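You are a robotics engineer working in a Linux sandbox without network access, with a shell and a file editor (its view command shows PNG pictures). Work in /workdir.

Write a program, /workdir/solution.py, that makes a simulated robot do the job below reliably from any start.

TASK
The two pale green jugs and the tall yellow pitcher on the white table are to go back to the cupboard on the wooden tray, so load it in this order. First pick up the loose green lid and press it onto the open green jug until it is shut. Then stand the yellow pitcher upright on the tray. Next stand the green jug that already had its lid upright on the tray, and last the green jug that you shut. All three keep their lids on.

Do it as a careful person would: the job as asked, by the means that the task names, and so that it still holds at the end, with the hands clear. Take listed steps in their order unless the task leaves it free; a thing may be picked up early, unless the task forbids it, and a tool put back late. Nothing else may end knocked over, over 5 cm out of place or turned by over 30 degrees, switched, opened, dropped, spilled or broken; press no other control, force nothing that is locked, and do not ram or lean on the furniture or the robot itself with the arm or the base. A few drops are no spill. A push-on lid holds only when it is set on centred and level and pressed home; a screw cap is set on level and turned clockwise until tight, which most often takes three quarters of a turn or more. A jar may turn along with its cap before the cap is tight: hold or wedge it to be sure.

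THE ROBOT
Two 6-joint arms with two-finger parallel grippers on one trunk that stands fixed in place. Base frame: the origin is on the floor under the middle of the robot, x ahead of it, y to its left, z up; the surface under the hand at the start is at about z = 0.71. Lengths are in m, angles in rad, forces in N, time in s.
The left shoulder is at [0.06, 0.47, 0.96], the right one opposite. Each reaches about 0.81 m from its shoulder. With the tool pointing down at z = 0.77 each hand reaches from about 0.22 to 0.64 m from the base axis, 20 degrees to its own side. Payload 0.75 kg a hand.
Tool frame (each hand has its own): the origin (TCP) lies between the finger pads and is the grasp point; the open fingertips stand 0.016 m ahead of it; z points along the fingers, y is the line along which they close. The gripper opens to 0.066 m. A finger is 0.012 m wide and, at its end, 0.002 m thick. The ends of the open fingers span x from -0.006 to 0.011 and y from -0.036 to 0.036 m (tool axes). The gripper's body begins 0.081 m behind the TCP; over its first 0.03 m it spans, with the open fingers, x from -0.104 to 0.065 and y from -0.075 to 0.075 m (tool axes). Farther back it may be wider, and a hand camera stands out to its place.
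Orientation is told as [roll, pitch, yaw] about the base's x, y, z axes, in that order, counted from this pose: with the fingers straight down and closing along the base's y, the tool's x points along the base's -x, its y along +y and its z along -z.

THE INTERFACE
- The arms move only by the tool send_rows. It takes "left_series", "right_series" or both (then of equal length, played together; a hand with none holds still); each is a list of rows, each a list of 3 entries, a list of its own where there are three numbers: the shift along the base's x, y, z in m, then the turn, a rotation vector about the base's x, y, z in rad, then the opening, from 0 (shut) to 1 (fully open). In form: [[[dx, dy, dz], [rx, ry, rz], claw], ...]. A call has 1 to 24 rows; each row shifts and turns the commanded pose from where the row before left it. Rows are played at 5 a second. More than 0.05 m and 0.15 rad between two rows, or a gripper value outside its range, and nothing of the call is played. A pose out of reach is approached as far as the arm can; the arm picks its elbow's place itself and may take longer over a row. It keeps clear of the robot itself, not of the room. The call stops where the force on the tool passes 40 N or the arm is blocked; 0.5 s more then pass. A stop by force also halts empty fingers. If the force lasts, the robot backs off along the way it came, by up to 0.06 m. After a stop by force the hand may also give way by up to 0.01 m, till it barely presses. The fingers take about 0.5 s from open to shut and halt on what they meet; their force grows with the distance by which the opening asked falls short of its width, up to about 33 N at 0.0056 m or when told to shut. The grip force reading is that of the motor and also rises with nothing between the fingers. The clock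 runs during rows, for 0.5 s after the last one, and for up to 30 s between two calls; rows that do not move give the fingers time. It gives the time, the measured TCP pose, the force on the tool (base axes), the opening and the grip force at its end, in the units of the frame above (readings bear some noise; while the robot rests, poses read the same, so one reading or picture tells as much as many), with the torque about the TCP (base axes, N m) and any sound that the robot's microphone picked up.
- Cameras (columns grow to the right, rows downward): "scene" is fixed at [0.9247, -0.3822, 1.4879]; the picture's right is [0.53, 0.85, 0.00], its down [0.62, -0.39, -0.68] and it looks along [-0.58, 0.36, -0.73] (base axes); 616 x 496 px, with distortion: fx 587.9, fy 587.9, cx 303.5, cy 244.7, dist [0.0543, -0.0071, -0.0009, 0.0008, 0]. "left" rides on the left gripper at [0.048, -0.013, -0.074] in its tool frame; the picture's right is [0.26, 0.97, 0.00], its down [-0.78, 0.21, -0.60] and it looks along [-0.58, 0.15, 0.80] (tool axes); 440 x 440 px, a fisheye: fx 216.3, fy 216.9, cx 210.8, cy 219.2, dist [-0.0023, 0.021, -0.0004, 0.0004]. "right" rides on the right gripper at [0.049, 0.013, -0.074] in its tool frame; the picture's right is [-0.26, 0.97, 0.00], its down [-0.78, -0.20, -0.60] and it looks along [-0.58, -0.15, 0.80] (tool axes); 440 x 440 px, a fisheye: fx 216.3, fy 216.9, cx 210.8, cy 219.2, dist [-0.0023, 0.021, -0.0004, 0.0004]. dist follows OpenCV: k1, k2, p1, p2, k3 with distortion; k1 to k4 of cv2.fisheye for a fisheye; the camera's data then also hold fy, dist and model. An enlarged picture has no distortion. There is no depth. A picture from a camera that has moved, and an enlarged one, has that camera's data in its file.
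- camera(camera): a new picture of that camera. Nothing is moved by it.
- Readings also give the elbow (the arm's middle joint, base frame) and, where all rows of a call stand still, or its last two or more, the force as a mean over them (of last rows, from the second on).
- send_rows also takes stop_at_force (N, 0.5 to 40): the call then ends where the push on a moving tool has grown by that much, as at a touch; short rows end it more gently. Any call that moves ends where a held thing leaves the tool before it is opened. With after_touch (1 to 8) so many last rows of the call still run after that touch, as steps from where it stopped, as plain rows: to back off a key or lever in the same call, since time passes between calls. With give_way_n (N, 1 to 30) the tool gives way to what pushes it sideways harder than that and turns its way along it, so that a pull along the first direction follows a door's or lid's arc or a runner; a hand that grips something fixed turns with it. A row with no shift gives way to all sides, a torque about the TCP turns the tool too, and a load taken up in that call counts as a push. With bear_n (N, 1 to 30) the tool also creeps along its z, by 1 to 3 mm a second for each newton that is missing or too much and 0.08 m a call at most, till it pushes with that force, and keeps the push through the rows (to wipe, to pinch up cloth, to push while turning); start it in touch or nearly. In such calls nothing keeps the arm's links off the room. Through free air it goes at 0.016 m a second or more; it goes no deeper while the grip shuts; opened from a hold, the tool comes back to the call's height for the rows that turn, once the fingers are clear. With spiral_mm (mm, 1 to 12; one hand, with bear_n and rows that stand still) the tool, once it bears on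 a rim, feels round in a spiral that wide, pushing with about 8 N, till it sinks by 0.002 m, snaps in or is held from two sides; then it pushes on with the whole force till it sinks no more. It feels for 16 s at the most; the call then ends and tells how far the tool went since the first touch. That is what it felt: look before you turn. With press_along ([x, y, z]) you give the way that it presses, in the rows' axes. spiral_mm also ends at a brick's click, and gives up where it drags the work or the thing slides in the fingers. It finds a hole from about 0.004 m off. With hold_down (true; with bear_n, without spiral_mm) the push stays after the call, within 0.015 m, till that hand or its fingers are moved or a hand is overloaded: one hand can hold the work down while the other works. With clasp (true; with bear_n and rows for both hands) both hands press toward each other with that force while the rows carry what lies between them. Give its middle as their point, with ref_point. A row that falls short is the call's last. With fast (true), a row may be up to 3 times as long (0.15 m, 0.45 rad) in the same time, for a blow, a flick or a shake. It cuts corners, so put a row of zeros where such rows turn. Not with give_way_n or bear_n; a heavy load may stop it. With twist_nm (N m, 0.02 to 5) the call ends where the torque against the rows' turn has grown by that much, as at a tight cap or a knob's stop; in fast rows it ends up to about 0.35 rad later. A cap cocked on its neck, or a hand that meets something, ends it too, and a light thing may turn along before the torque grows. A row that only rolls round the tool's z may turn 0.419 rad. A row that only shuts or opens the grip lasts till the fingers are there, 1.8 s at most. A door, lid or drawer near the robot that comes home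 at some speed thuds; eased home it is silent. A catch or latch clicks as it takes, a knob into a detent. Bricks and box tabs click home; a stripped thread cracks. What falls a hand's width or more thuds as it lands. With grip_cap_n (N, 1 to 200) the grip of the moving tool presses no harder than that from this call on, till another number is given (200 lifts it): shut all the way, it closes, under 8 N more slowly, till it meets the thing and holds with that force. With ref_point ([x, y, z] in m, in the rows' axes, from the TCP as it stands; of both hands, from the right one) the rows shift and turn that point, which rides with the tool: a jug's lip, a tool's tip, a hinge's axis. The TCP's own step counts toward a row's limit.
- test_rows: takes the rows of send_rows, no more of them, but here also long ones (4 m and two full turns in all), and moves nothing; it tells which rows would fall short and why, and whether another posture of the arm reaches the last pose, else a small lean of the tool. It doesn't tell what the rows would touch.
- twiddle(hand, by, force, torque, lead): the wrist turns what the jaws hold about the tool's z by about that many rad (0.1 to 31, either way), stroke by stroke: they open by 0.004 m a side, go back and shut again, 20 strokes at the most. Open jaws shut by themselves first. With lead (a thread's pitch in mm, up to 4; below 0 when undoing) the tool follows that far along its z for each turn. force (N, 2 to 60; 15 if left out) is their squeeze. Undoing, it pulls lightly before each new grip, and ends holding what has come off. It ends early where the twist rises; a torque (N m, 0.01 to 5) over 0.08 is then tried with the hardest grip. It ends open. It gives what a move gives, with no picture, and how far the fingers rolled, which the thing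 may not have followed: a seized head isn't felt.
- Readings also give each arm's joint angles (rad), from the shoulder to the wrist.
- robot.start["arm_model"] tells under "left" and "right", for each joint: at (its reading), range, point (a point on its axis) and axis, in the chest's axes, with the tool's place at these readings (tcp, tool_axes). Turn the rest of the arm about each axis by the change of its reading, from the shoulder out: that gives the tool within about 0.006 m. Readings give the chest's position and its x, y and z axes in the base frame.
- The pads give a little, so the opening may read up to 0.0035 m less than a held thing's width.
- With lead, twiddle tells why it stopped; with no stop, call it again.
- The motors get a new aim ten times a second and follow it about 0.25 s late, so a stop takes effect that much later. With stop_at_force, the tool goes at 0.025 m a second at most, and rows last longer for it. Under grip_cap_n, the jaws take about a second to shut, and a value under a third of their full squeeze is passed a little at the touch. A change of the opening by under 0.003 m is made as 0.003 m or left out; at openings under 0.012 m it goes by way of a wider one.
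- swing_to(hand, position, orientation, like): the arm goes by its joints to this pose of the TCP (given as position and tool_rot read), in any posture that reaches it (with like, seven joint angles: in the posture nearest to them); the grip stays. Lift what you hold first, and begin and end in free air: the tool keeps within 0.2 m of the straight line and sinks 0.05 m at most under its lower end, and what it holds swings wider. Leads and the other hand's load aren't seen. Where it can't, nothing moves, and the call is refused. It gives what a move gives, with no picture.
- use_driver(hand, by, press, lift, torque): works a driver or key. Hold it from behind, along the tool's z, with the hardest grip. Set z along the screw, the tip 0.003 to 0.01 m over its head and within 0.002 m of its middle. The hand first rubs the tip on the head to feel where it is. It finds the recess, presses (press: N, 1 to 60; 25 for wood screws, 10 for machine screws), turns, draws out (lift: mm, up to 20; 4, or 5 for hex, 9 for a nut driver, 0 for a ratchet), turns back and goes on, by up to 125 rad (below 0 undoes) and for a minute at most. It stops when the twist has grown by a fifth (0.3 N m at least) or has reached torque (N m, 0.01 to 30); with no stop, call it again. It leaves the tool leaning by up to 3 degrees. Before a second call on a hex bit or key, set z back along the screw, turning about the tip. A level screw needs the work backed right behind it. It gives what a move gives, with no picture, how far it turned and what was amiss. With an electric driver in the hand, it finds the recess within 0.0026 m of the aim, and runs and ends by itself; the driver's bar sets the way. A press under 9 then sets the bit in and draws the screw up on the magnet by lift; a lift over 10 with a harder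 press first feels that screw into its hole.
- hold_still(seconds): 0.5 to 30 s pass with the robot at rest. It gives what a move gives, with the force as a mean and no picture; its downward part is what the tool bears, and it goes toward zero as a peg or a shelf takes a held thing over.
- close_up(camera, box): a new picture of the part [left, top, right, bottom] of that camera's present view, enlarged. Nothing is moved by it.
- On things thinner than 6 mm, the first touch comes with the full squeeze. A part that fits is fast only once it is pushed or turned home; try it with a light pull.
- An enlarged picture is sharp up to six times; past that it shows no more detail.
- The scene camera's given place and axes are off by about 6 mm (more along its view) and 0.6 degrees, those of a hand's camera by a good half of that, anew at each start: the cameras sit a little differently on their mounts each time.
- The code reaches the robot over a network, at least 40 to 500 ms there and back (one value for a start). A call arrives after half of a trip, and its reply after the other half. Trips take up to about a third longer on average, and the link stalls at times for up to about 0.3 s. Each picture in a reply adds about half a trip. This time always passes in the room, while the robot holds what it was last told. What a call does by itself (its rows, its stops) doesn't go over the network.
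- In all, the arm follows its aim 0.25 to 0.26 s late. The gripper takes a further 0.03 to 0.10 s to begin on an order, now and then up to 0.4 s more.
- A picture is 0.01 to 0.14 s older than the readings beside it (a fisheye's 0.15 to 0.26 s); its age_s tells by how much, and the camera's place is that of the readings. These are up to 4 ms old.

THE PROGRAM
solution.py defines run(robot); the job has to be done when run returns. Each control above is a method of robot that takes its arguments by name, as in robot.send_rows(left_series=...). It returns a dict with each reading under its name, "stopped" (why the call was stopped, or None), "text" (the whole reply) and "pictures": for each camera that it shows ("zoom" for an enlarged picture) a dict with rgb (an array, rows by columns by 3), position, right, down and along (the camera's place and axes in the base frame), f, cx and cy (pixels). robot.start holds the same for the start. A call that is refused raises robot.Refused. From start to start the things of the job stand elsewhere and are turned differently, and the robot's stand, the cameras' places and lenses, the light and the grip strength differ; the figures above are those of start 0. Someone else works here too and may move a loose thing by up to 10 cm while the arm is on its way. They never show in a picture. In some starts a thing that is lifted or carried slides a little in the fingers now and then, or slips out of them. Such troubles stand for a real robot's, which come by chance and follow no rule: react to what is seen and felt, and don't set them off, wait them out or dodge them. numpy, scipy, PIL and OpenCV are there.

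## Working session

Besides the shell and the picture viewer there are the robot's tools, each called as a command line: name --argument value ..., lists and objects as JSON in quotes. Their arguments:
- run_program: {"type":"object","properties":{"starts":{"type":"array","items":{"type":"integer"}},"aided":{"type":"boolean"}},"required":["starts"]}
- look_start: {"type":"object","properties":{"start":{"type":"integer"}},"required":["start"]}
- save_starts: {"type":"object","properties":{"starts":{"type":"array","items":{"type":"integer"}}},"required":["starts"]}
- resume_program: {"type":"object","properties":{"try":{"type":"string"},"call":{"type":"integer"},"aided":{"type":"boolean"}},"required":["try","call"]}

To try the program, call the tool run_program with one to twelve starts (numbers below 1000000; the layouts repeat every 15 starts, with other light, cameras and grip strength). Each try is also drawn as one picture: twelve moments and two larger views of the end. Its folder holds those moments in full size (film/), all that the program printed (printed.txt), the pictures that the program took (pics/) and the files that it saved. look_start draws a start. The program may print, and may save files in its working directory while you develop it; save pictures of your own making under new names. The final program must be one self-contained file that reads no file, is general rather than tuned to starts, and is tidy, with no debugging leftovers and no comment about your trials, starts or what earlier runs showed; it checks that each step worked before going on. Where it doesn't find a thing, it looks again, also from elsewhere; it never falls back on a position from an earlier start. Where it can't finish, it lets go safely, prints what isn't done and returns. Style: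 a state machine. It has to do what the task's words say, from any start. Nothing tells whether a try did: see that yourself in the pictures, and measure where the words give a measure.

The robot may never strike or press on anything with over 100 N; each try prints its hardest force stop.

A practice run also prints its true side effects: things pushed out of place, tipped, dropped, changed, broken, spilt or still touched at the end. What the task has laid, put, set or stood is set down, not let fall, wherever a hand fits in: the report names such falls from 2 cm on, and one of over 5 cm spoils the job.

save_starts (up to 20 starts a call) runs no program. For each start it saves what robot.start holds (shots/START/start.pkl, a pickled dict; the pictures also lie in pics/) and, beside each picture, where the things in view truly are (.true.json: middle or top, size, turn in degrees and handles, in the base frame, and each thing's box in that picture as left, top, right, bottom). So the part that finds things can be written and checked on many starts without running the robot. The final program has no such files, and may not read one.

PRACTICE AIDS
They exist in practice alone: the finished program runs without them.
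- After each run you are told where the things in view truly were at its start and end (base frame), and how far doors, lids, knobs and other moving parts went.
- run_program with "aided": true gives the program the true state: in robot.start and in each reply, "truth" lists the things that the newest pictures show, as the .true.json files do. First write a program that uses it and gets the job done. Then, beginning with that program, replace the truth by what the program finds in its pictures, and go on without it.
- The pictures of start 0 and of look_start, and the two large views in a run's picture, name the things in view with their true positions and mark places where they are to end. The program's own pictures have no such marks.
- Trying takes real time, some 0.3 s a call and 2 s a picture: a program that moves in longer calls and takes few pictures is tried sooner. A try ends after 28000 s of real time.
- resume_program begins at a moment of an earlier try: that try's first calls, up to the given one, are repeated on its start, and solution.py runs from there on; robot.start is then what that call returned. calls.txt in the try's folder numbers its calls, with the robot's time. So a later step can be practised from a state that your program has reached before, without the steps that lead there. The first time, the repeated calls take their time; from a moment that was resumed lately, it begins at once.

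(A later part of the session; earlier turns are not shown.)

View /workdir/runs/047_start588837/film.png

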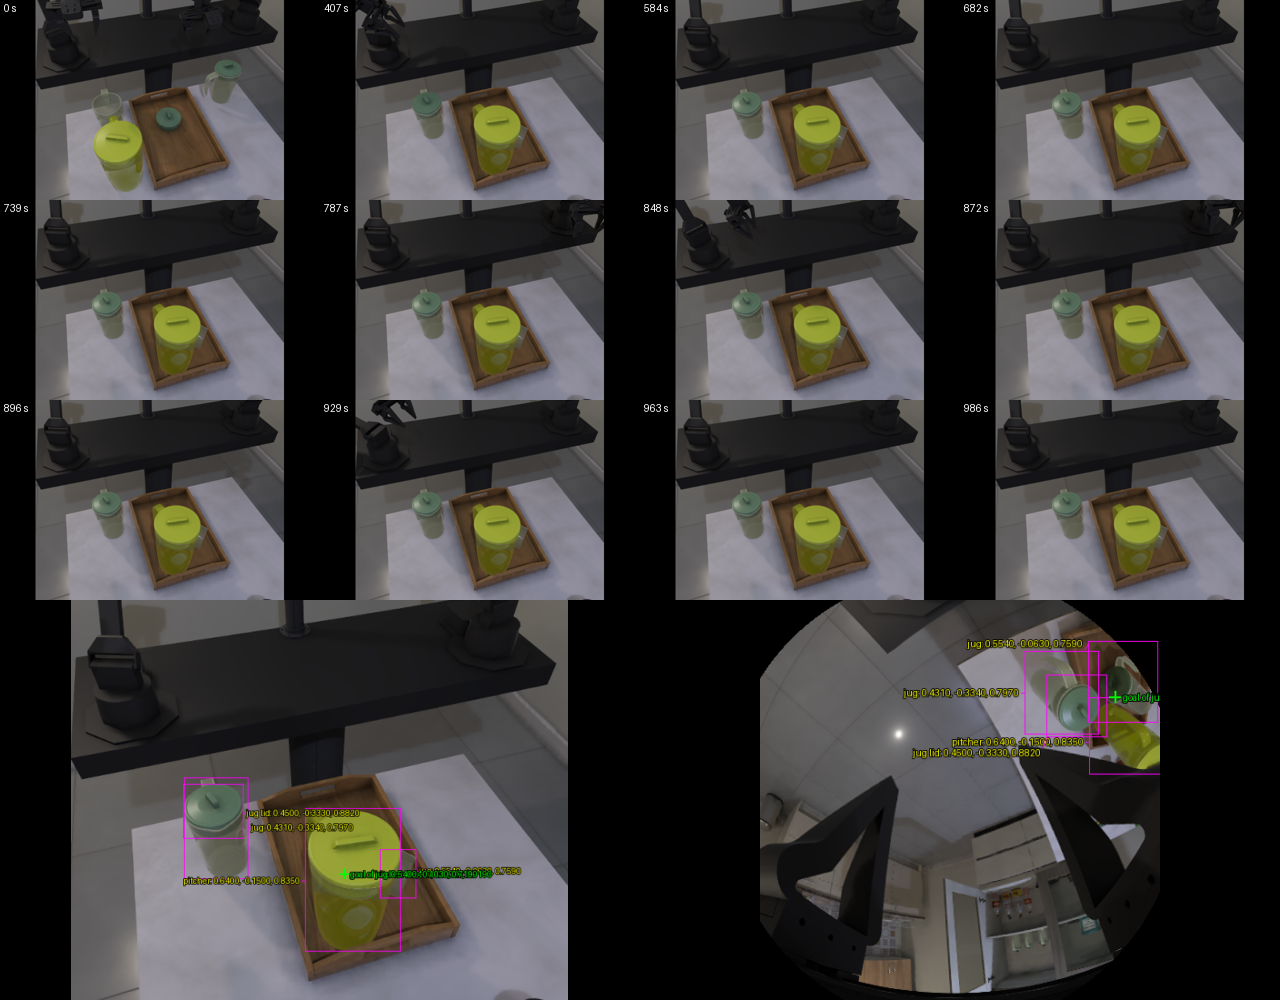

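```bash
cd /workdir; ls; ls dev; wc -l dev/p*.py solution.py; ls runs | tail -30
```

```text
__pycache__
dev
pics
runs
shots
solution.py
start0
tmp
an1.py
an2.py
an3.py
an4.py
an5.py
b.sh
bi.sh
cam.py
common.py
data.py
e1.py
e2.py
e3.py
e4.py
e5.py
e6.py
ed.py
fa.py
fa2.py
final.sh
fing.py
fing2.py
first.py
fr.py
fs.py
fs2.py
geo.py
gh.py
gh2.py
in1.py
in2.py
in3.py
in4.py
in5.py
kin.py
lab.py
li.sh
li2.sh
mk.sh
mont.py
mv.py
mv2.py
mv3.py
mvd.py
oj.py
oj2.py
p0_doc.py
p1_base.py
p1_old.py
p2_arm.py
p3_shapes.py
p4_see.py
p5_world.py
p6_plan.py
p7_job.py
pl.py
pl2.py
pl3.py
pl4.py
pl5.py
probe1.py
probe2.py
probe3.py
probe4.py
probe5.py
probe6.py
probe7.py
rb.py
rb2.py
rb3.py
rb4.py
rb5.py
rb6.py
rb7.py
rect.py
replay.py
rp.py
see0.py
shapes0.py
sl.py
sl2.py
sm.py
st.sh
t1.py
t2.py
t3.py
t_dbg.py
t_faults.py
t_inj.py
t_log.py
tc.py
tc2.py
tc3.py
tc4.py
tg.py
ti.py
tr.py
ty.py
ty2.py
um.py
wd.py
     6 dev/p0_doc.py
   111 dev/p1_base.py
    79 dev/p1_old.py
   203 dev/p2_arm.py
    83 dev/p3_shapes.py
   280 dev/p4_see.py
   285 dev/p5_world.py
   326 dev/p6_plan.py
   489 dev/p7_job.py
    46 dev/pl.py
    14 dev/pl2.py
    16 dev/pl3.py
    11 dev/pl4.py
    15 dev/pl5.py
    13 dev/probe1.py
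    21 dev/probe2.py
    31 dev/probe3.py
    38 dev/probe4.py
    42 dev/probe5.py
    18 dev/probe6.py
    10 dev/probe7.py
  1789 solution.py
  3926 total
045_start3002
045_start5004
045_start5007
045_start5012
045_start6005
045_start6011
046_start164396
046_start239663
046_start408212
046_start521980
046_start54273
046_start591950
046_start593629
046_start638769
046_start860196
046_start887527
046_start888195
046_start90076
047_start329664
047_start44869
047_start46637
047_start543913
047_start588837
047_start636446
047_start68534
047_start784867
047_start803790
047_start826107
047_start82775
047_start946139
```

```bash
cd /workdir; cat dev/p7_job.py
```

```text
# ---------------------------------------------------------------- the job

STEPS = {'lid': 'press the loose lid onto the open jug',
         'pitcher': 'stand the pitcher on the tray',
         'lidded jug': 'stand the jug that had its lid on the tray',
         'open jug': 'stand the jug that was open on the tray'}
TOPS = {'tray': 0.03, 'lid': 0.035, 'open jug': 0.15, 'shut jug': 0.15, 'pitcher': 0.2}
SWEEP = np.array([(0.45, -0.3, 0.9), (0.45, 0.25, 0.9), (0.6, -0.25, 0.9),  # where to look for what is not found
                  (0.6, 0.25, 0.9), (0.45, 0, 0.9), (0.3, -0.2, 0.9)])
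SLIDE = [0.004] * 3 + [0.08] * 3  # how far a held thing may shift and turn in the fingers on its way
PIVOT = [0.001] * 3 + [0.03, 0.2, 0.03]  # the same for a lid that meets the rim: it tips about the fingers' line
LID_HOVER = JUG_RIM + 0.012
AIMS = 0.0015 * np.array([(0, 0), (0, 0), (0, 0), (1, 0), (-1, 0), (0, 1), (0, -1)])  # for the lid, try by try
PATIENCE, SETBACK_COST, RESERVE = 300, 20, 120  # in states run; the reserve is for letting go and leaving


class State(Enum):
    START = 'start'
    SURVEY = 'survey'
    CHOOSE = 'choose'
    STUDY = 'study'
    REACH = 'reach'
    TAKE = 'take'
    LIFT = 'lift'
    BRING = 'bring'
    PASS_ON = 'pass_on'
    CENTRE = 'centre'
    INSERT = 'insert'
    WITHDRAW = 'withdraw'
    PRESS = 'press'
    CARRY = 'carry'
    LOWER = 'lower'
    RELEASE = 'release'
    RECOVER = 'recover'
    REGRIP = 'regrip'
    PUT_BACK = 'put_back'
    LEAVE = 'leave'
    DONE = 'done'


class Job:
    """The state machine. Each state's method does one step, checks it, and returns the next state."""

    def __init__(self, robot):
        self.link = Link(robot)
        self.arms = {side: Arm(self.link, side) for side in MIRROR}
        self.world = World(self.link, self.arms)
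        self.plan = Planner(self.world)
        self.scene = View(robot.start['pictures']['scene'])
        self.arm = self.name = self.grasp = self.origin = self.goal = self.free_lag = self.slots = None
        self.fumbles = 0  # tries to put back or regain the held thing
        self.landings = 0  # times the lid has landed on the rim
        self.checked = False

    def run(self):
        state, patience = State.START, PATIENCE
        while state is not State.DONE and patience > -RESERVE:
            if patience < 0 and state in (State.SURVEY, State.CHOOSE, State.REACH, State.BRING, State.CARRY):
                state = State.PUT_BACK if self.held else State.LEAVE
            patience -= 1
            try:
                state = getattr(self, state.value)()
            except Setback as setback:
                print(f'{state.value}: {setback}')
                patience -= SETBACK_COST * (5 if state is State.SURVEY else 1)
                state = state if state is State.START else State.RECOVER
        for name in self.open_steps():
            print('Not done:', STEPS[name])

    # ---- looking

    def look(self, camera, trusted=()):
        picture = self.link.call('camera', camera=camera)['pictures'][camera]
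        return self.world.absorb(View(picture, camera if camera in MIRROR else None), trusted)

    def zoom(self, point, width):
        """Looks at a part of the scene camera's view that is about width metres across."""
        pixels = width * self.scene.focal[0] / norm(point - self.scene.camera.p)
        size = self.scene.size * np.clip(pixels / self.scene.size[1], 0.17, 1)
        corner = np.clip(self.scene.project(point) - size / 2, 0, self.scene.size - size)
        box = [int(v) for v in (*corner, *(corner + size))]
        return self.world.absorb(View(self.link.call('close_up', camera='scene', box=box)['pictures']['zoom']))

    def top(self, name):
        return self.world.pose(name)(TOPS[self.world.things[name].shape] * UP)

    def observe(self, name, width=0.3):
        """Looks over the table, closely at one thing, and with the working hand; tells whether that thing was seen."""
        seen = self.look('scene')
        seen |= self.zoom(self.top(name), width + 2 * self.world.things[name].stray)
        seen |= self.look(self.arm.side, trusted=seen - {name})
        return name in seen and self.world.things[name].confirmed

    def undisturbed(self, name, tolerance, width=0.3):
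        """Observes a thing; tells whether it moved by less than tolerance, and the others by less than twice that."""
        before = {n: self.world.pose(n) for n in self.world.things if n != self.held}
        if not self.observe(name, width):
            raise Setback(f'the {name} is not where it was')
        changes = {n: self.world.pose(n).offset_from(pose) * [1, 1, 1, 0, 0, 0.08] for n, pose in before.items()}
        return all(np.abs(change).max() < tolerance * (1 if n == name else 2) for n, change in changes.items())

    def open_steps(self):
        return [name for name in STEPS if name in self.world.shapes and not self.world.loaded(name)]

    def open_slots(self):
        self.slots = self.slots or self.plan.slots()
        return {name: slot for name, slot in self.slots.items() if name == self.name or not self.world.loaded(name)}

    # ---- moving

    @property
    def tool(self):
        return self.world.tool(self.arm.side)

    @property
    def held(self):
        return next((name for name, thing in self.world.things.items() if thing.carrier), None)

    @property
    def gripping(self):
        return 0.002 < self.arm.opening < 0.016

    def check_hold(self):
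        if not self.gripping:
            raise Setback(f'the {self.name} is not in the fingers')

    def travel(self, goal):
        """Takes the working arm, with what it holds, around all obstacles to the joint angles goal."""
        if not within_limits(goal):
            raise Setback('a pose is out of reach')
        load = self.world.grip(self.held)(skin(self.world.things[self.held].shape)) if self.held else None
        path = self.plan.route(self.arm.side, self.arm.joints, goal, self.arm.opening, load)
        step = 0.07 if self.held else 0.12
        if path[0, 4] * path[1, 4] < 0:  # rows do not take the wrist through straight
            self.arm.follow(path[0], step)
            self.arm.swing(path[1])
            path = path[2:]
        self.arm.follow(path, step)

    def park(self):
        if self.arm:
            self.arm.grip(FULL_OPENING)
            self.travel(PARKED)
            self.arm = None

    def use(self, side):
        """Makes one arm the working one; the other is parked first."""
        if self.arm is not self.arms[side]:
            self.park()
            self.arm = self.arms[side]
        self.arm.grip(FULL_OPENING)

    def view_from_above(self, name, point, side, variety=0.0):
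        goal = self.plan.viewpoint(side, point, variety)
        if goal is not None:
            self.use(side)
            self.travel(goal)
            self.look(side, trusted=self.look('scene') - {name})

    def joints_for(self, tools):
        q = inverse(self.arm.side, tools, self.arm.bend)
        if not within_limits(q).all():
            raise Setback('a pose is out of reach')
        return q

    def glide(self, tool, tolerance=None):
        """Moves the tool along a straight line."""
        path = self.joints_for(self.tool.line_to(tool, 6)[1:])
        self.arm.follow(path, 0.035)
        if tolerance:
            self.arm.settle(path[-1], tolerance)

    def back_off(self):
        """Opens the fingers and draws the hand straight back: off the thing, and on as far as reach and room allow."""
        side, distances = self.arm.side, np.linspace(0, APPROACH, 6)
        self.arm.grip(max(GRIP_OPENING, self.arm.opening + 0.01))
        path = inverse(side, backed_off(self.tool, distances), self.arm.bend)
        gaps = self.plan.gaps(side, np.nan_to_num(path), self.plan.obstacles(side), GRIP_OPENING)
        fit = within_limits(path) & ((gaps > np.minimum(gaps[0], 0) - 0.01).all(1) | (distances < 0.04))
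        path = path[1:][np.cumprod(fit[1:]) > 0]
        if len(path):
            self.arm.follow(path, 0.035)

    def place_for(self, pose):
        """The tool pose that puts the held thing at pose."""
        return pose @ self.world.grip(self.name).inverse()

    def lid_at(self, height):
        """The tool pose that holds the lid level at a height over the open jug's foot."""
        aside = AIMS[self.landings % len(AIMS)]
        return self.place_for(Pose(self.world.pose('open jug').p + [*aside, height], self.goal.R))

    def lid_is_level(self):
        """Looks with the hand's camera whether the rim has tipped the lid in the fingers."""
        self.world.loosen('lid', PIVOT)
        seen = self.look(self.arm.side, trusted=set(NAMES) - {'lid'})
        return 'lid' in seen and self.world.pose('lid').R[2, 2] > np.cos(0.055)

    def descend(self, touch, depth, most_strain):
        """Lowers the tool in small steps to where its load may touch and on by depth, until it no longer follows.

        Returns how far below the touch it got."""
        first_lag = free_lag = self.arm.lag
        for _ in range(50):
            height = self.tool.p[2] - touch.p[2]
            if height > 0.003:
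                free_lag = self.arm.lag
            if height + depth < 0.001 or self.arm.strain(free_lag) > most_strain or self.arm.strain(first_lag) > 0.035:
                break
            self.arm.settle(self.joints_for(touch.shifted(max(height - 0.003, -depth) * UP)), 0.0005, 1)
        return touch.p[2] - self.tool.p[2]

    def choose_grasp(self):
        return self.plan.lid_grasp() if self.name == 'lid' else self.plan.vessel_grasp(self.name, self.open_slots())

    # ---- states

    def start(self):
        """Raises both arms and turns them out of the scene camera's view."""
        for arm in self.arms.values():
            arm.follow([np.r_[arm.joints[0], PARKED[1:]], PARKED], 0.14)
            arm.swing(PARKED)
        return State.SURVEY

    def survey(self):
        """Finds every thing and its turn: with the scene camera, then from above with the hands' cameras."""
        self.park()
        world, things = self.world, self.world.things
        for name in world.unclear():
            world.strike(name)
        for thing in things.values():
            thing.confirmed = False
        self.look('scene')
        for name in list(things):
            self.zoom(self.top(name), 0.55 if name == 'tray' else 0.3)
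        for attempt in range(16):
            if not world.unclear():
                return State.CHOOSE
            name = world.unclear()[0]
            if name not in things:
                self.park()
                self.look('scene')
            point = self.top(name) if name in things else SWEEP[attempt % len(SWEEP)]
            self.zoom(point, 0.3 + things[name].stray if name in things else 0.45)
            if name in world.unclear():
                side = 'left' if point[1] > 0.2 * (-1) ** attempt else 'right'
                self.view_from_above(name, point, side, 0.2 * attempt)
            if name in things and not things[name].confirmed:
                things[name].miss()
            if name in world.unclear():
                world.strike(name)
        raise Setback(f'could not make out the {" and the ".join(world.unclear())}')

    def choose(self):
        """Takes the first step that is not done. With none left, everything is looked over once more."""
        self.grasp = None
        if self.world.unclear():
            return State.SURVEY
        if self.open_steps():
            self.name = self.world.focus = self.open_steps()[0]
            self.checked = False
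            return State.STUDY
        if self.checked:
            return State.LEAVE
        self.checked = True
        return State.SURVEY

    def study(self):
        """Looks at the thing from above with the hand that is to take it."""
        side = self.choose_grasp().side
        for name in ['open jug', 'lid'] if self.name == 'lid' else [self.name]:
            self.view_from_above(name, self.top(name), side)
        return State.REACH

    def reach(self):
        """Brings the hand in front of the thing, checking on the way and there that nothing was moved."""
        if self.world.unclear():
            return State.SURVEY
        grasp = self.grasp = self.choose_grasp()
        self.use(grasp.side)
        for q in self.plan.stations(grasp):
            self.travel(q)
            if not self.undisturbed(self.name, 0.015) or self.world.unclear():
                if any(self.world.strikes[name] > 1 for name in self.world.unclear()):
                    self.plan.failed_grasps.add(grasp)  # the view from this side keeps raising doubts
                return State.REACH
        return State.TAKE

    def take(self):
        """Moves in, with a last look half way, and shuts the fingers."""
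        hold = self.world.pose(self.name) @ self.grasp.hold
        self.arm.grip(GRIP_OPENING)
        self.glide(backed_off(hold, APPROACH))
        self.glide(backed_off(hold, 0.04), 0.002)
        if not self.undisturbed(self.name, 0.012) or self.name in self.world.unclear():
            raise Setback('something was moved')
        hold = self.world.pose(self.name) @ self.grasp.hold
        self.glide(backed_off(hold, 0.02))
        self.glide(hold, 0.002)
        self.free_lag = self.arm.lag
        self.arm.grip(0)
        self.check_hold()
        self.origin, self.fumbles, self.landings, self.link.sounds = hold @ self.grasp.grip, 0, 0, ''
        self.world.put(self.name, self.grasp.grip, np.array([0.004, 0.002, 0.004, 0.05, 0.08, 0.05]), self.arm.side)
        self.world.set_down.discard(self.name)
        self.world.strikes = dict.fromkeys(NAMES, 0)
        return State.LIFT

    def lift(self):
        """Raises the thing a little and checks that it came along."""
        self.glide(self.tool.shifted((0.06 if self.name == 'lid' else 0.035) * UP))
        self.check_hold()
        if not self.observe(self.name):
            raise Setback(f'the {self.name} did not come up with the hand')
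        return State.BRING if self.name == 'lid' else State.CARRY

    def bring(self):
        """Holds the lid beside the jug's mouth, where the hand's camera sees both."""
        side, grip = self.arm.side, self.world.grip('lid')
        yaw, bend, worth = self.plan.lid_turn(side, grip)
        if not np.isfinite(worth):
            return State.PASS_ON
        self.goal = Pose(self.world.pose('open jug').p, rot_z(yaw))
        over = self.lid_at(0.22)
        q = inverse(side, over.shifted(np.outer([0.07, -0.07, 0], over.R[:, 1])), bend)
        room = self.plan.gap(side, np.nan_to_num(q), self.plan.obstacles(side), 0.01, grip(skin('lid')))
        self.travel(q[np.argmax(np.minimum(room, 0.04) * 20 + comfort(q[:, None]) - [0, 0, 3])])
        self.check_hold()
        self.world.loosen('lid', SLIDE)
        if not self.undisturbed('open jug', 0.015):
            return State.BRING
        self.glide(self.lid_at(0.21))
        return State.CENTRE

    def pass_on(self):
        """This arm does not reach the jug, so it lays the lid down where the other one can take it."""
        place, _ = self.plan.lid_relay(self.arm.side, self.grasp.bend, self.world.grip('lid'))
        if place is None:
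            raise Setback('the open jug is out of reach')
        self.origin = place
        return State.PUT_BACK

    def centre(self):
        """Centres the lid just over the mouth."""
        for _ in range(3):
            self.glide(self.lid_at(LID_HOVER), 0.001)
            if not self.undisturbed('open jug', 0.015, 0.2):
                self.glide(self.tool.shifted(0.035 * UP))
                return State.BRING
            if norm((self.tool.p - self.lid_at(LID_HOVER).p)[:2]) < 0.0012:
                break
        self.check_hold()
        return State.INSERT

    def insert(self):
        """Dips the lid into the mouth. Only if it goes in freely and level is it lowered on, or it would jam."""
        self.free_lag = self.arm.lag
        entered = self.descend(self.lid_at(JUG_RIM), 0.008, 0.008) > 0.006 and self.lid_is_level()
        seated = entered and self.descend(self.lid_at(JUG_RIM), JUG_RIM - LID_SEAT, 0.012) > 0.02
        return State.PRESS if seated or 'snap' in self.link.sounds else State.WITHDRAW

    def withdraw(self):
        """Looks how a lid that has landed on the rim lies in the fingers, and levels it as it raises it."""
        self.landings += 1
        self.arm.relax(self.free_lag)
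        self.check_hold()
        self.world.loosen('lid', PIVOT)
        self.observe('lid', 0.2)
        self.glide(self.lid_at(LID_HOVER))
        self.world.loosen('lid', SLIDE)
        self.world.loosen('open jug', standing(0.002, 0))
        if self.landings >= len(AIMS):
            raise Setback('the lid does not go into the jug')
        return State.CENTRE

    def press(self):
        """Pushes the lid down harder and harder until it is heard to snap home, easing off between tries."""
        for most in (24, 30, 36):
            for _ in range(most // 2):
                if 'snap' not in self.link.sounds:
                    self.arm.bear_down(2)
            self.arm.relax(self.free_lag)
            if 'snap' in self.link.sounds:
                self.plan.ribs['open jug'] = self.world.pose('lid').yaw - self.world.pose('open jug').yaw
                self.world.shut_jug()
                self.name = 'open jug'
                return State.RELEASE
            self.glide(self.lid_at(LID_SEAT + 0.003))
        raise Setback('the lid does not go home')

    def carry(self):
        """Carries the vessel, low and upright, to a free place over the tray."""
        name, start = self.name, self.world.pose(self.name)
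        poses, _ = self.plan.carriage(name, self.arm.side, self.arm.bend, self.world.grip(name),
                                      Pose(start.p, rot_z(start.yaw)), self.open_slots())
        if poses is None:
            raise Setback(f'no way to carry the {name} to the tray')
        self.goal = poses[-1]
        self.glide(self.place_for(poses[1]), 0.004)
        self.arm.follow(self.joints_for(self.place_for(poses[2:-2])), 0.05)
        self.check_hold()
        self.world.loosen(name, SLIDE)
        return State.LOWER

    def lower(self):
        """Checks that the place is still free, and sets the thing down until the surface takes its weight."""
        for height in (0.035, 0.02):
            self.observe(self.name)
            if not self.fumbles and not self.plan.is_free(self.name, self.arm.side, self.goal):
                return State.CARRY
            self.glide(self.place_for(self.goal.shifted(height * UP)))
        self.check_hold()
        depth = self.descend(self.place_for(self.goal), 0.02, 0.006)
        self.arm.relax(self.free_lag)
        if depth < -0.012 and not self.fumbles:
            raise Setback(f'the {self.name} has met something above the tray')
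        self.world.set_down.add(self.name)
        return State.RELEASE

    def release(self):
        """Lets go, backs away, and checks that the thing stands where it was left."""
        if self.held:
            self.world.stand(self.name, standing(0.004, 0.05))
        self.back_off()
        if not self.observe(self.name):
            raise Setback(f'the {self.name} does not stand where it was left')
        return State.CHOOSE

    def recover(self):
        """Gets the hand clear after a setback. What it still holds is put back; what it has lost is sought anew."""
        if self.grasp:
            self.plan.failed_grasps.add(self.grasp)
        if self.held == 'lid' and 'snap' in self.link.sounds:
            return State.PRESS
        if self.held and self.gripping:
            return State.PUT_BACK
        if self.held == 'lid' and not self.fumbles and norm((self.top('lid') - self.top('open jug'))[:2]) < 0.03:
            return State.REGRIP
        if self.held:
            self.world.stand(self.name, standing(0.01, 0.1))
            self.world.things[self.name].miss()
            self.world.things[self.name].turn_known = False
        if self.arm and self.arm.claw < 1:
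            self.back_off()
            self.observe(self.name)
        return State.SURVEY

    def regrip(self):
        """Follows a lid that has slipped into the jug's mouth and takes it again."""
        self.fumbles = 1
        self.arm.grip(GRIP_OPENING)
        self.glide(self.lid_at(LID_HOVER), 0.002)
        self.free_lag = self.arm.lag
        self.descend(self.lid_at(JUG_RIM), JUG_RIM - LID_SEAT, 0.008)
        self.arm.relax(self.free_lag)
        self.arm.grip(0)
        self.check_hold()
        self.fumbles = 0
        self.world.loosen('lid', SLIDE)
        return State.LIFT

    def put_back(self):
        """Takes the held thing back to where it was picked up or, failing that, straight down."""
        self.fumbles += 1
        pose = self.world.pose(self.name)
        if self.fumbles > 3:
            return State.RELEASE
        if self.fumbles == 3:
            self.goal = Pose.upright(*pose.p[:2], self.world.floor(*pose.p[:2]), pose.yaw)
            return State.LOWER
        self.goal = self.origin
        if norm(pose.offset_from(self.goal) * [1, 1, 0, 0, 0, 0.1]) > 0.02:
            clear = TABLE_Z + (0.21 if pose.p[2] > TABLE_Z + 0.12 else 0.08)  # of the jug's rim, or of the tray's
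            self.glide(self.tool.shifted(max(clear - pose.p[2], 0) * UP))
            over = self.place_for(self.goal.shifted((TABLE_Z + 0.08 - self.goal.p[2]) * UP))
            if self.name == 'lid':
                self.travel(inverse(self.arm.side, over, self.grasp.bend))
            else:
                self.glide(over)
        return State.LOWER

    def leave(self):
        self.park()
        return State.DONE


def run(robot):
    Job(robot).run()
```

```bash
cd /workdir; cat dev/p1_base.py dev/p2_arm.py
```

```text
from enum import Enum
from itertools import product

import cv2
import numpy as np
from scipy.spatial.transform import Rotation

TABLE_Z = 0.71
UP = np.array([0.0, 0.0, 1.0])
DOWN = np.diag([-1.0, 1.0, -1.0])


class Setback(Exception):
    """A step did not work out; the state machine decides how to go on."""


class Stall(Setback):
    """A stretched arm was stopped by a force reading that its own friction may have caused."""


# ---------------------------------------------------------------- geometry

def axis_turn(a, i, j):
    R = np.zeros(np.shape(a) + (3, 3)) + np.eye(3)
    R[..., i, i] = R[..., j, j] = np.cos(a)
    R[..., j, i] = np.sin(a)
    R[..., i, j] = -np.sin(a)
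    return R


def rot_y(a):
    return axis_turn(a, 2, 0)


def rot_z(a):
    return axis_turn(a, 0, 1)


def turn(vector):
    return Rotation.from_rotvec(vector).as_matrix()


def turn_vector(matrix):
    return Rotation.from_matrix(matrix).as_rotvec()


def wrap(a, period=2 * np.pi):
    return (a + period / 2) % period - period / 2


def norm(v):
    return np.sqrt(np.sum(np.square(v), axis=-1))


def unit(v):
    return v / (norm(v)[..., None] + 1e-12)


def grid(*axes):
    """All combinations of the values on these axes, as one flat array for each axis."""
    return [values.ravel() for values in np.meshgrid(*axes)]


class Pose:
    """A rigid placement, or an array of them: position p and rotation matrix R."""

    def __init__(self, p=(0, 0, 0), R=np.eye(3)):
        p, R = np.asarray(p, float), np.asarray(R, float)
        shape = np.broadcast_shapes(p.shape[:-1], R.shape[:-2])
        self.p, self.R = np.broadcast_to(p, shape + (3,)), np.broadcast_to(R, shape + (3, 3))

    @staticmethod
    def upright(x, y, z, yaw):
        return Pose(np.stack(np.broadcast_arrays(x, y, z), -1), rot_z(yaw))

    def __getitem__(self, index):
        return Pose(self.p[index], self.R[index])

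    def __matmul__(self, other):
        return Pose(self.p + (self.R @ other.p[..., None])[..., 0], self.R @ other.R)

    def __call__(self, points):
        """Carries points from this frame into the outer one."""
        return points @ np.swapaxes(self.R, -1, -2) + (self.p if self.p.ndim == 1 else self.p[..., None, :])

    def inverse(self):
        back = np.swapaxes(self.R, -1, -2)
        return Pose(-(back @ self.p[..., None])[..., 0], back)

    def shifted(self, shift):
        return Pose(self.p + shift, self.R)

    def nudged(self, step):
        """Shifted by step[:3] and turned about its own origin by step[3:]."""
        return Pose(self.p + step[..., :3], turn(step[..., 3:]) @ self.R)

    def offset_from(self, other):
        """The step that nudges other onto this pose."""
        return np.concatenate([self.p - other.p, turn_vector(self.R @ np.swapaxes(other.R, -1, -2))], -1)

    def line_to(self, other, count):
        return self.nudged(np.linspace(0, 1, count)[:, None] * other.offset_from(self))

    @property
    def yaw(self):
        return np.arctan2(self.R[..., 1, 0] - self.R[..., 0, 1], self.R[..., 0, 0] + self.R[..., 1, 1])


def pointing(heading, lean, roll=0.0):
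    """Tool axes with the fingers leaning from straight down toward a heading."""
    return rot_z(heading) @ rot_y(-np.asarray(lean)) @ DOWN @ rot_z(roll)

# ---------------------------------------------------------------- the arms

MIRROR = {'left': -1, 'right': 1}
OTHER = {'left': 'right', 'right': 'left'}
UPPER_ARM, FOREARM, HAND, ELBOW_SKEW = 0.3059, 0.300, 0.200, 0.1974
JOINT_LOW = np.array([-3.054, -1.815, 0.035, -3.054, -1.833, -3.054])
JOINT_HIGH = np.array([3.054, 1.2217, 3.107, 3.054, 2.199, 3.054])
JOINT_STIFFNESS = np.array([43.0, 265.0, 227.0, 10.0, 37.0, 10.0])
JOINT_PLAY = np.array([[0.002, 0.012, 0.005, 0.002, 0.002, 0.002],  # the lag that friction causes at once
                       [0.001, 0.006, 0.001, 0.000, 0.001, 0.000]])  # and what it adds on a longer way
PARKED = np.array([-0.3, -0.6, 1.8, 0.0, 1.7, 0.0])
STRETCHED = 0.8  # below this elbow angle, the joints' friction reads as a large force on the tool
FULL_OPENING = 0.066


def shoulder(side):
    return np.array([0.06, -0.47 * MIRROR[side], 0.96])


def limbs(side, q):
    """The tool's pose, the elbow and the wrist at joint angles q."""
    s = MIRROR[side]
    base = rot_z(s * q[..., 0])
    elbow = shoulder(side) + (base @ rot_y(q[..., 1] + ELBOW_SKEW))[..., 2] * UPPER_ARM
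    fore = base @ rot_y(q[..., 1] + q[..., 2])
    wrist = elbow + fore[..., 2] * FOREARM
    R = fore @ rot_z(s * q[..., 3]) @ rot_y(q[..., 4]) @ rot_z(s * q[..., 5])
    return Pose(wrist + R[..., 2] * HAND, R), elbow, wrist


def forward(side, q):
    return limbs(side, q)[0]


def jacobian(side, q):
    return forward(side, q + 1e-5 * np.eye(6)).offset_from(forward(side, q)).T / 1e-5


def inverse(side, tool, bend):
    """Joint angles with the elbow up and the wrist bent to the side bend (1 or -1); NaN out of reach."""
    s = MIRROR[side]
    x, y, z = np.moveaxis(tool.p - tool.R[..., 2] * HAND - shoulder(side), -1, 0)
    span = np.sqrt(x * x + y * y + z * z)
    bearing, slope = np.arctan2(y, x), np.arctan2(np.hypot(x, y), z)
    with np.errstate(invalid='ignore'):
        upper = slope - np.arccos((UPPER_ARM ** 2 + span ** 2 - FOREARM ** 2) / (2 * UPPER_ARM * span))
        fore = slope + np.arccos((FOREARM ** 2 + span ** 2 - UPPER_ARM ** 2) / (2 * FOREARM * span))
    M = np.swapaxes(rot_z(bearing) @ rot_y(fore), -1, -2) @ tool.R
    return np.stack(np.broadcast_arrays(
        s * bearing, upper - ELBOW_SKEW, fore - upper + ELBOW_SKEW,
        s * np.arctan2(bend * M[..., 1, 2], bend * M[..., 0, 2]),
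        bend * np.arccos(np.clip(M[..., 2, 2], -1, 1)),
        s * np.arctan2(bend * M[..., 2, 1], -bend * M[..., 2, 0])), -1)


def within_limits(q):
    return np.all((q > JOINT_LOW) & (q < JOINT_HIGH), axis=-1)


def sag(q):
    return np.array([0, -0.008 - 0.022 * np.sin(q[1] + ELBOW_SKEW), -0.009, 0, 0, 0])


def paced(path, step):
    """Waypoints along a joint path, at most step apart and easing in and out."""
    along = np.r_[0, np.cumsum(np.abs(np.diff(path, axis=0) * [2, 2, 1.5, 1, 1, 0.7]).max(1) + 1e-9)]
    count = int(np.ceil(along[-1] / step)) + 2 * (along[-1] > step / 2)
    speed = np.minimum(np.minimum(np.arange(1, count + 1), np.arange(count, 0, -1)), 3)
    at = np.cumsum(speed) / speed.sum() * along[-1]
    return np.stack([np.interp(at, along, column) for column in path.T], 1)


class Link:
    """The line to the robot. It keeps the newest readings and what was heard."""

    def __init__(self, robot):
        self.robot = robot
        self.readings = dict(robot.start)
        self.sounds = ''

    def call(self, control, **arguments):
        try:
            reply = getattr(self.robot, control)(**arguments)
        except self.robot.Refused as refusal:
            raise Setback(f'{control} was refused: {refusal}')
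        self.readings.update(reply)
        self.sounds += str(reply.get('heard') or '')
        return reply


class Arm:
    """Drives one arm by its joint readings and makes up for its sag and friction."""

    def __init__(self, link, side):
        self.link, self.side = link, side
        self.claw = 1.0
        self.offsets = np.zeros(6)
        self.command = self.joints + sag(self.joints)
        self.sense = np.zeros((2, 6))  # the way each joint last went, which friction works against

    def reading(self, name):
        return self.link.readings[f'{self.side}_{name}']

    @property
    def read_pose(self):
        return Pose(self.reading('position'), Rotation.from_euler('xyz', self.reading('tool_rot')).as_matrix() @ DOWN)

    @property
    def joints(self):
        """The true joint angles: those read, refined by the finer pose reading, plus their offsets."""
        q = np.delete(self.reading('joint angles'), 2)
        scale = np.array([1, 1, 1, 0.2, 0.2, 0.2])
        J = jacobian(self.side, q) * scale[:, None]
        miss = self.read_pose.offset_from(forward(self.side, q)) * scale
        return q + np.linalg.solve(J.T @ J + 1e-3 * np.eye(6), J.T @ miss) + self.offsets

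    @property
    def bend(self):
        return np.sign(self.joints[4])

    @property
    def opening(self):
        return self.reading('gripper_width')

    @property
    def lag(self):
        """How far the command is ahead of the joints, beyond the usual sag and friction."""
        q = self.joints
        return self.command - q - sag(q) - np.sum(JOINT_PLAY * self.sense, 0)

    def strain(self, free_lag):
        """How much farther the command lies below the tool than it did in free air."""
        return jacobian(self.side, self.joints)[2] @ (free_lag - self.lag)

    def send(self, rows):
        for first in range(0, len(rows), 24):
            reply = self.link.call('send_rows', **{f'{self.side}_series': rows[first:first + 24]})
            if reply['stopped']:
                self.swing(self.joints)
                stalled = 'force' in reply['stopped'] and self.joints[2] < STRETCHED
                raise (Stall if stalled else Setback)(f'the {self.side} arm was stopped: {reply["stopped"]}')

    def swing(self, q):
        """Goes to the joint angles q by the joints themselves, which also sets the command afresh."""
        self.command, self.sense = q - self.offsets + sag(q), np.zeros((2, 6))
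        pose = forward(self.side, self.command)
        self.link.call('swing_to', hand=self.side, position=pose.p.tolist(),
                       orientation=Rotation.from_matrix(pose.R @ DOWN).as_euler('xyz').tolist(),
                       like=np.insert(self.command, 2, 0).tolist())

    def play(self, commands):
        """Sends joint commands as rows and checks that the arm keeps up with them."""
        for first in range(0, len(commands), 20):
            batch, rows = commands[first:first + 20], []
            poses = forward(self.side, np.vstack([self.command, batch]))
            for step in poses[1:].offset_from(poses[:-1]):
                count = int(max(norm(step[:3]) / 0.049, norm(step[3:]) / 0.149)) + 1
                rows += [[(step[:3] / count).tolist(), (step[3:] / count).tolist(), self.claw]] * count
            self.command = batch[-1]
            self.send(rows)
            if np.abs(self.lag).max() > 0.3:
                self.swing(self.joints)
                raise Setback(f'the {self.side} arm did not follow')

    def follow(self, path, step=0.06, resumes=3):
        """Goes from the present joint angles through those of the path; after a stall it goes on more slowly."""
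        q, lag, commands = self.joints, self.lag, []
        waypoints = paced(np.vstack([q, path]), step)
        for waypoint in waypoints:
            self.sense = np.clip(self.sense + (waypoint - q) / [[0.001], [0.015]], -1, 1)
            q = waypoint
            commands.append(q + lag + sag(q) + np.sum(JOINT_PLAY * self.sense, 0))
        try:
            self.play(np.array(commands))
        except Stall:
            if not resumes:
                raise
            self.follow(waypoints[np.argmin(norm(waypoints - self.joints)):], 0.7 * step, resumes - 1)

    def settle(self, goal, tolerance, tries=10):
        """Creeps on until the tool is within tolerance of where the joint angles goal put it, or rests on something."""
        first_lag = self.lag
        for _ in range(tries):
            q = self.joints
            miss = forward(self.side, goal).offset_from(forward(self.side, q))
            if max(norm(miss[:3]), 0.15 * norm(miss[3:])) < tolerance or self.strain(first_lag) > 0.02:
                break
            self.follow(np.where(np.abs(goal - q) > 0.4 * tolerance * np.array([1, 1, 2, 3, 3, 5]), goal, q))

    def bear_down(self, force):
        """Pushes straight down harder by that many N."""
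        self.play([self.command - force * jacobian(self.side, self.joints)[2] / JOINT_STIFFNESS])

    def relax(self, free_lag):
        """Takes back whatever the arm pushes with."""
        self.play(self.command + np.outer([0.5, 1], free_lag - self.lag))

    def grip(self, opening):
        claw = float(np.clip(opening / FULL_OPENING, 0, 1))
        if claw != self.claw:
            self.claw = claw
            self.send([[[0, 0, 0], [0, 0, 0], claw]] * 2)
```

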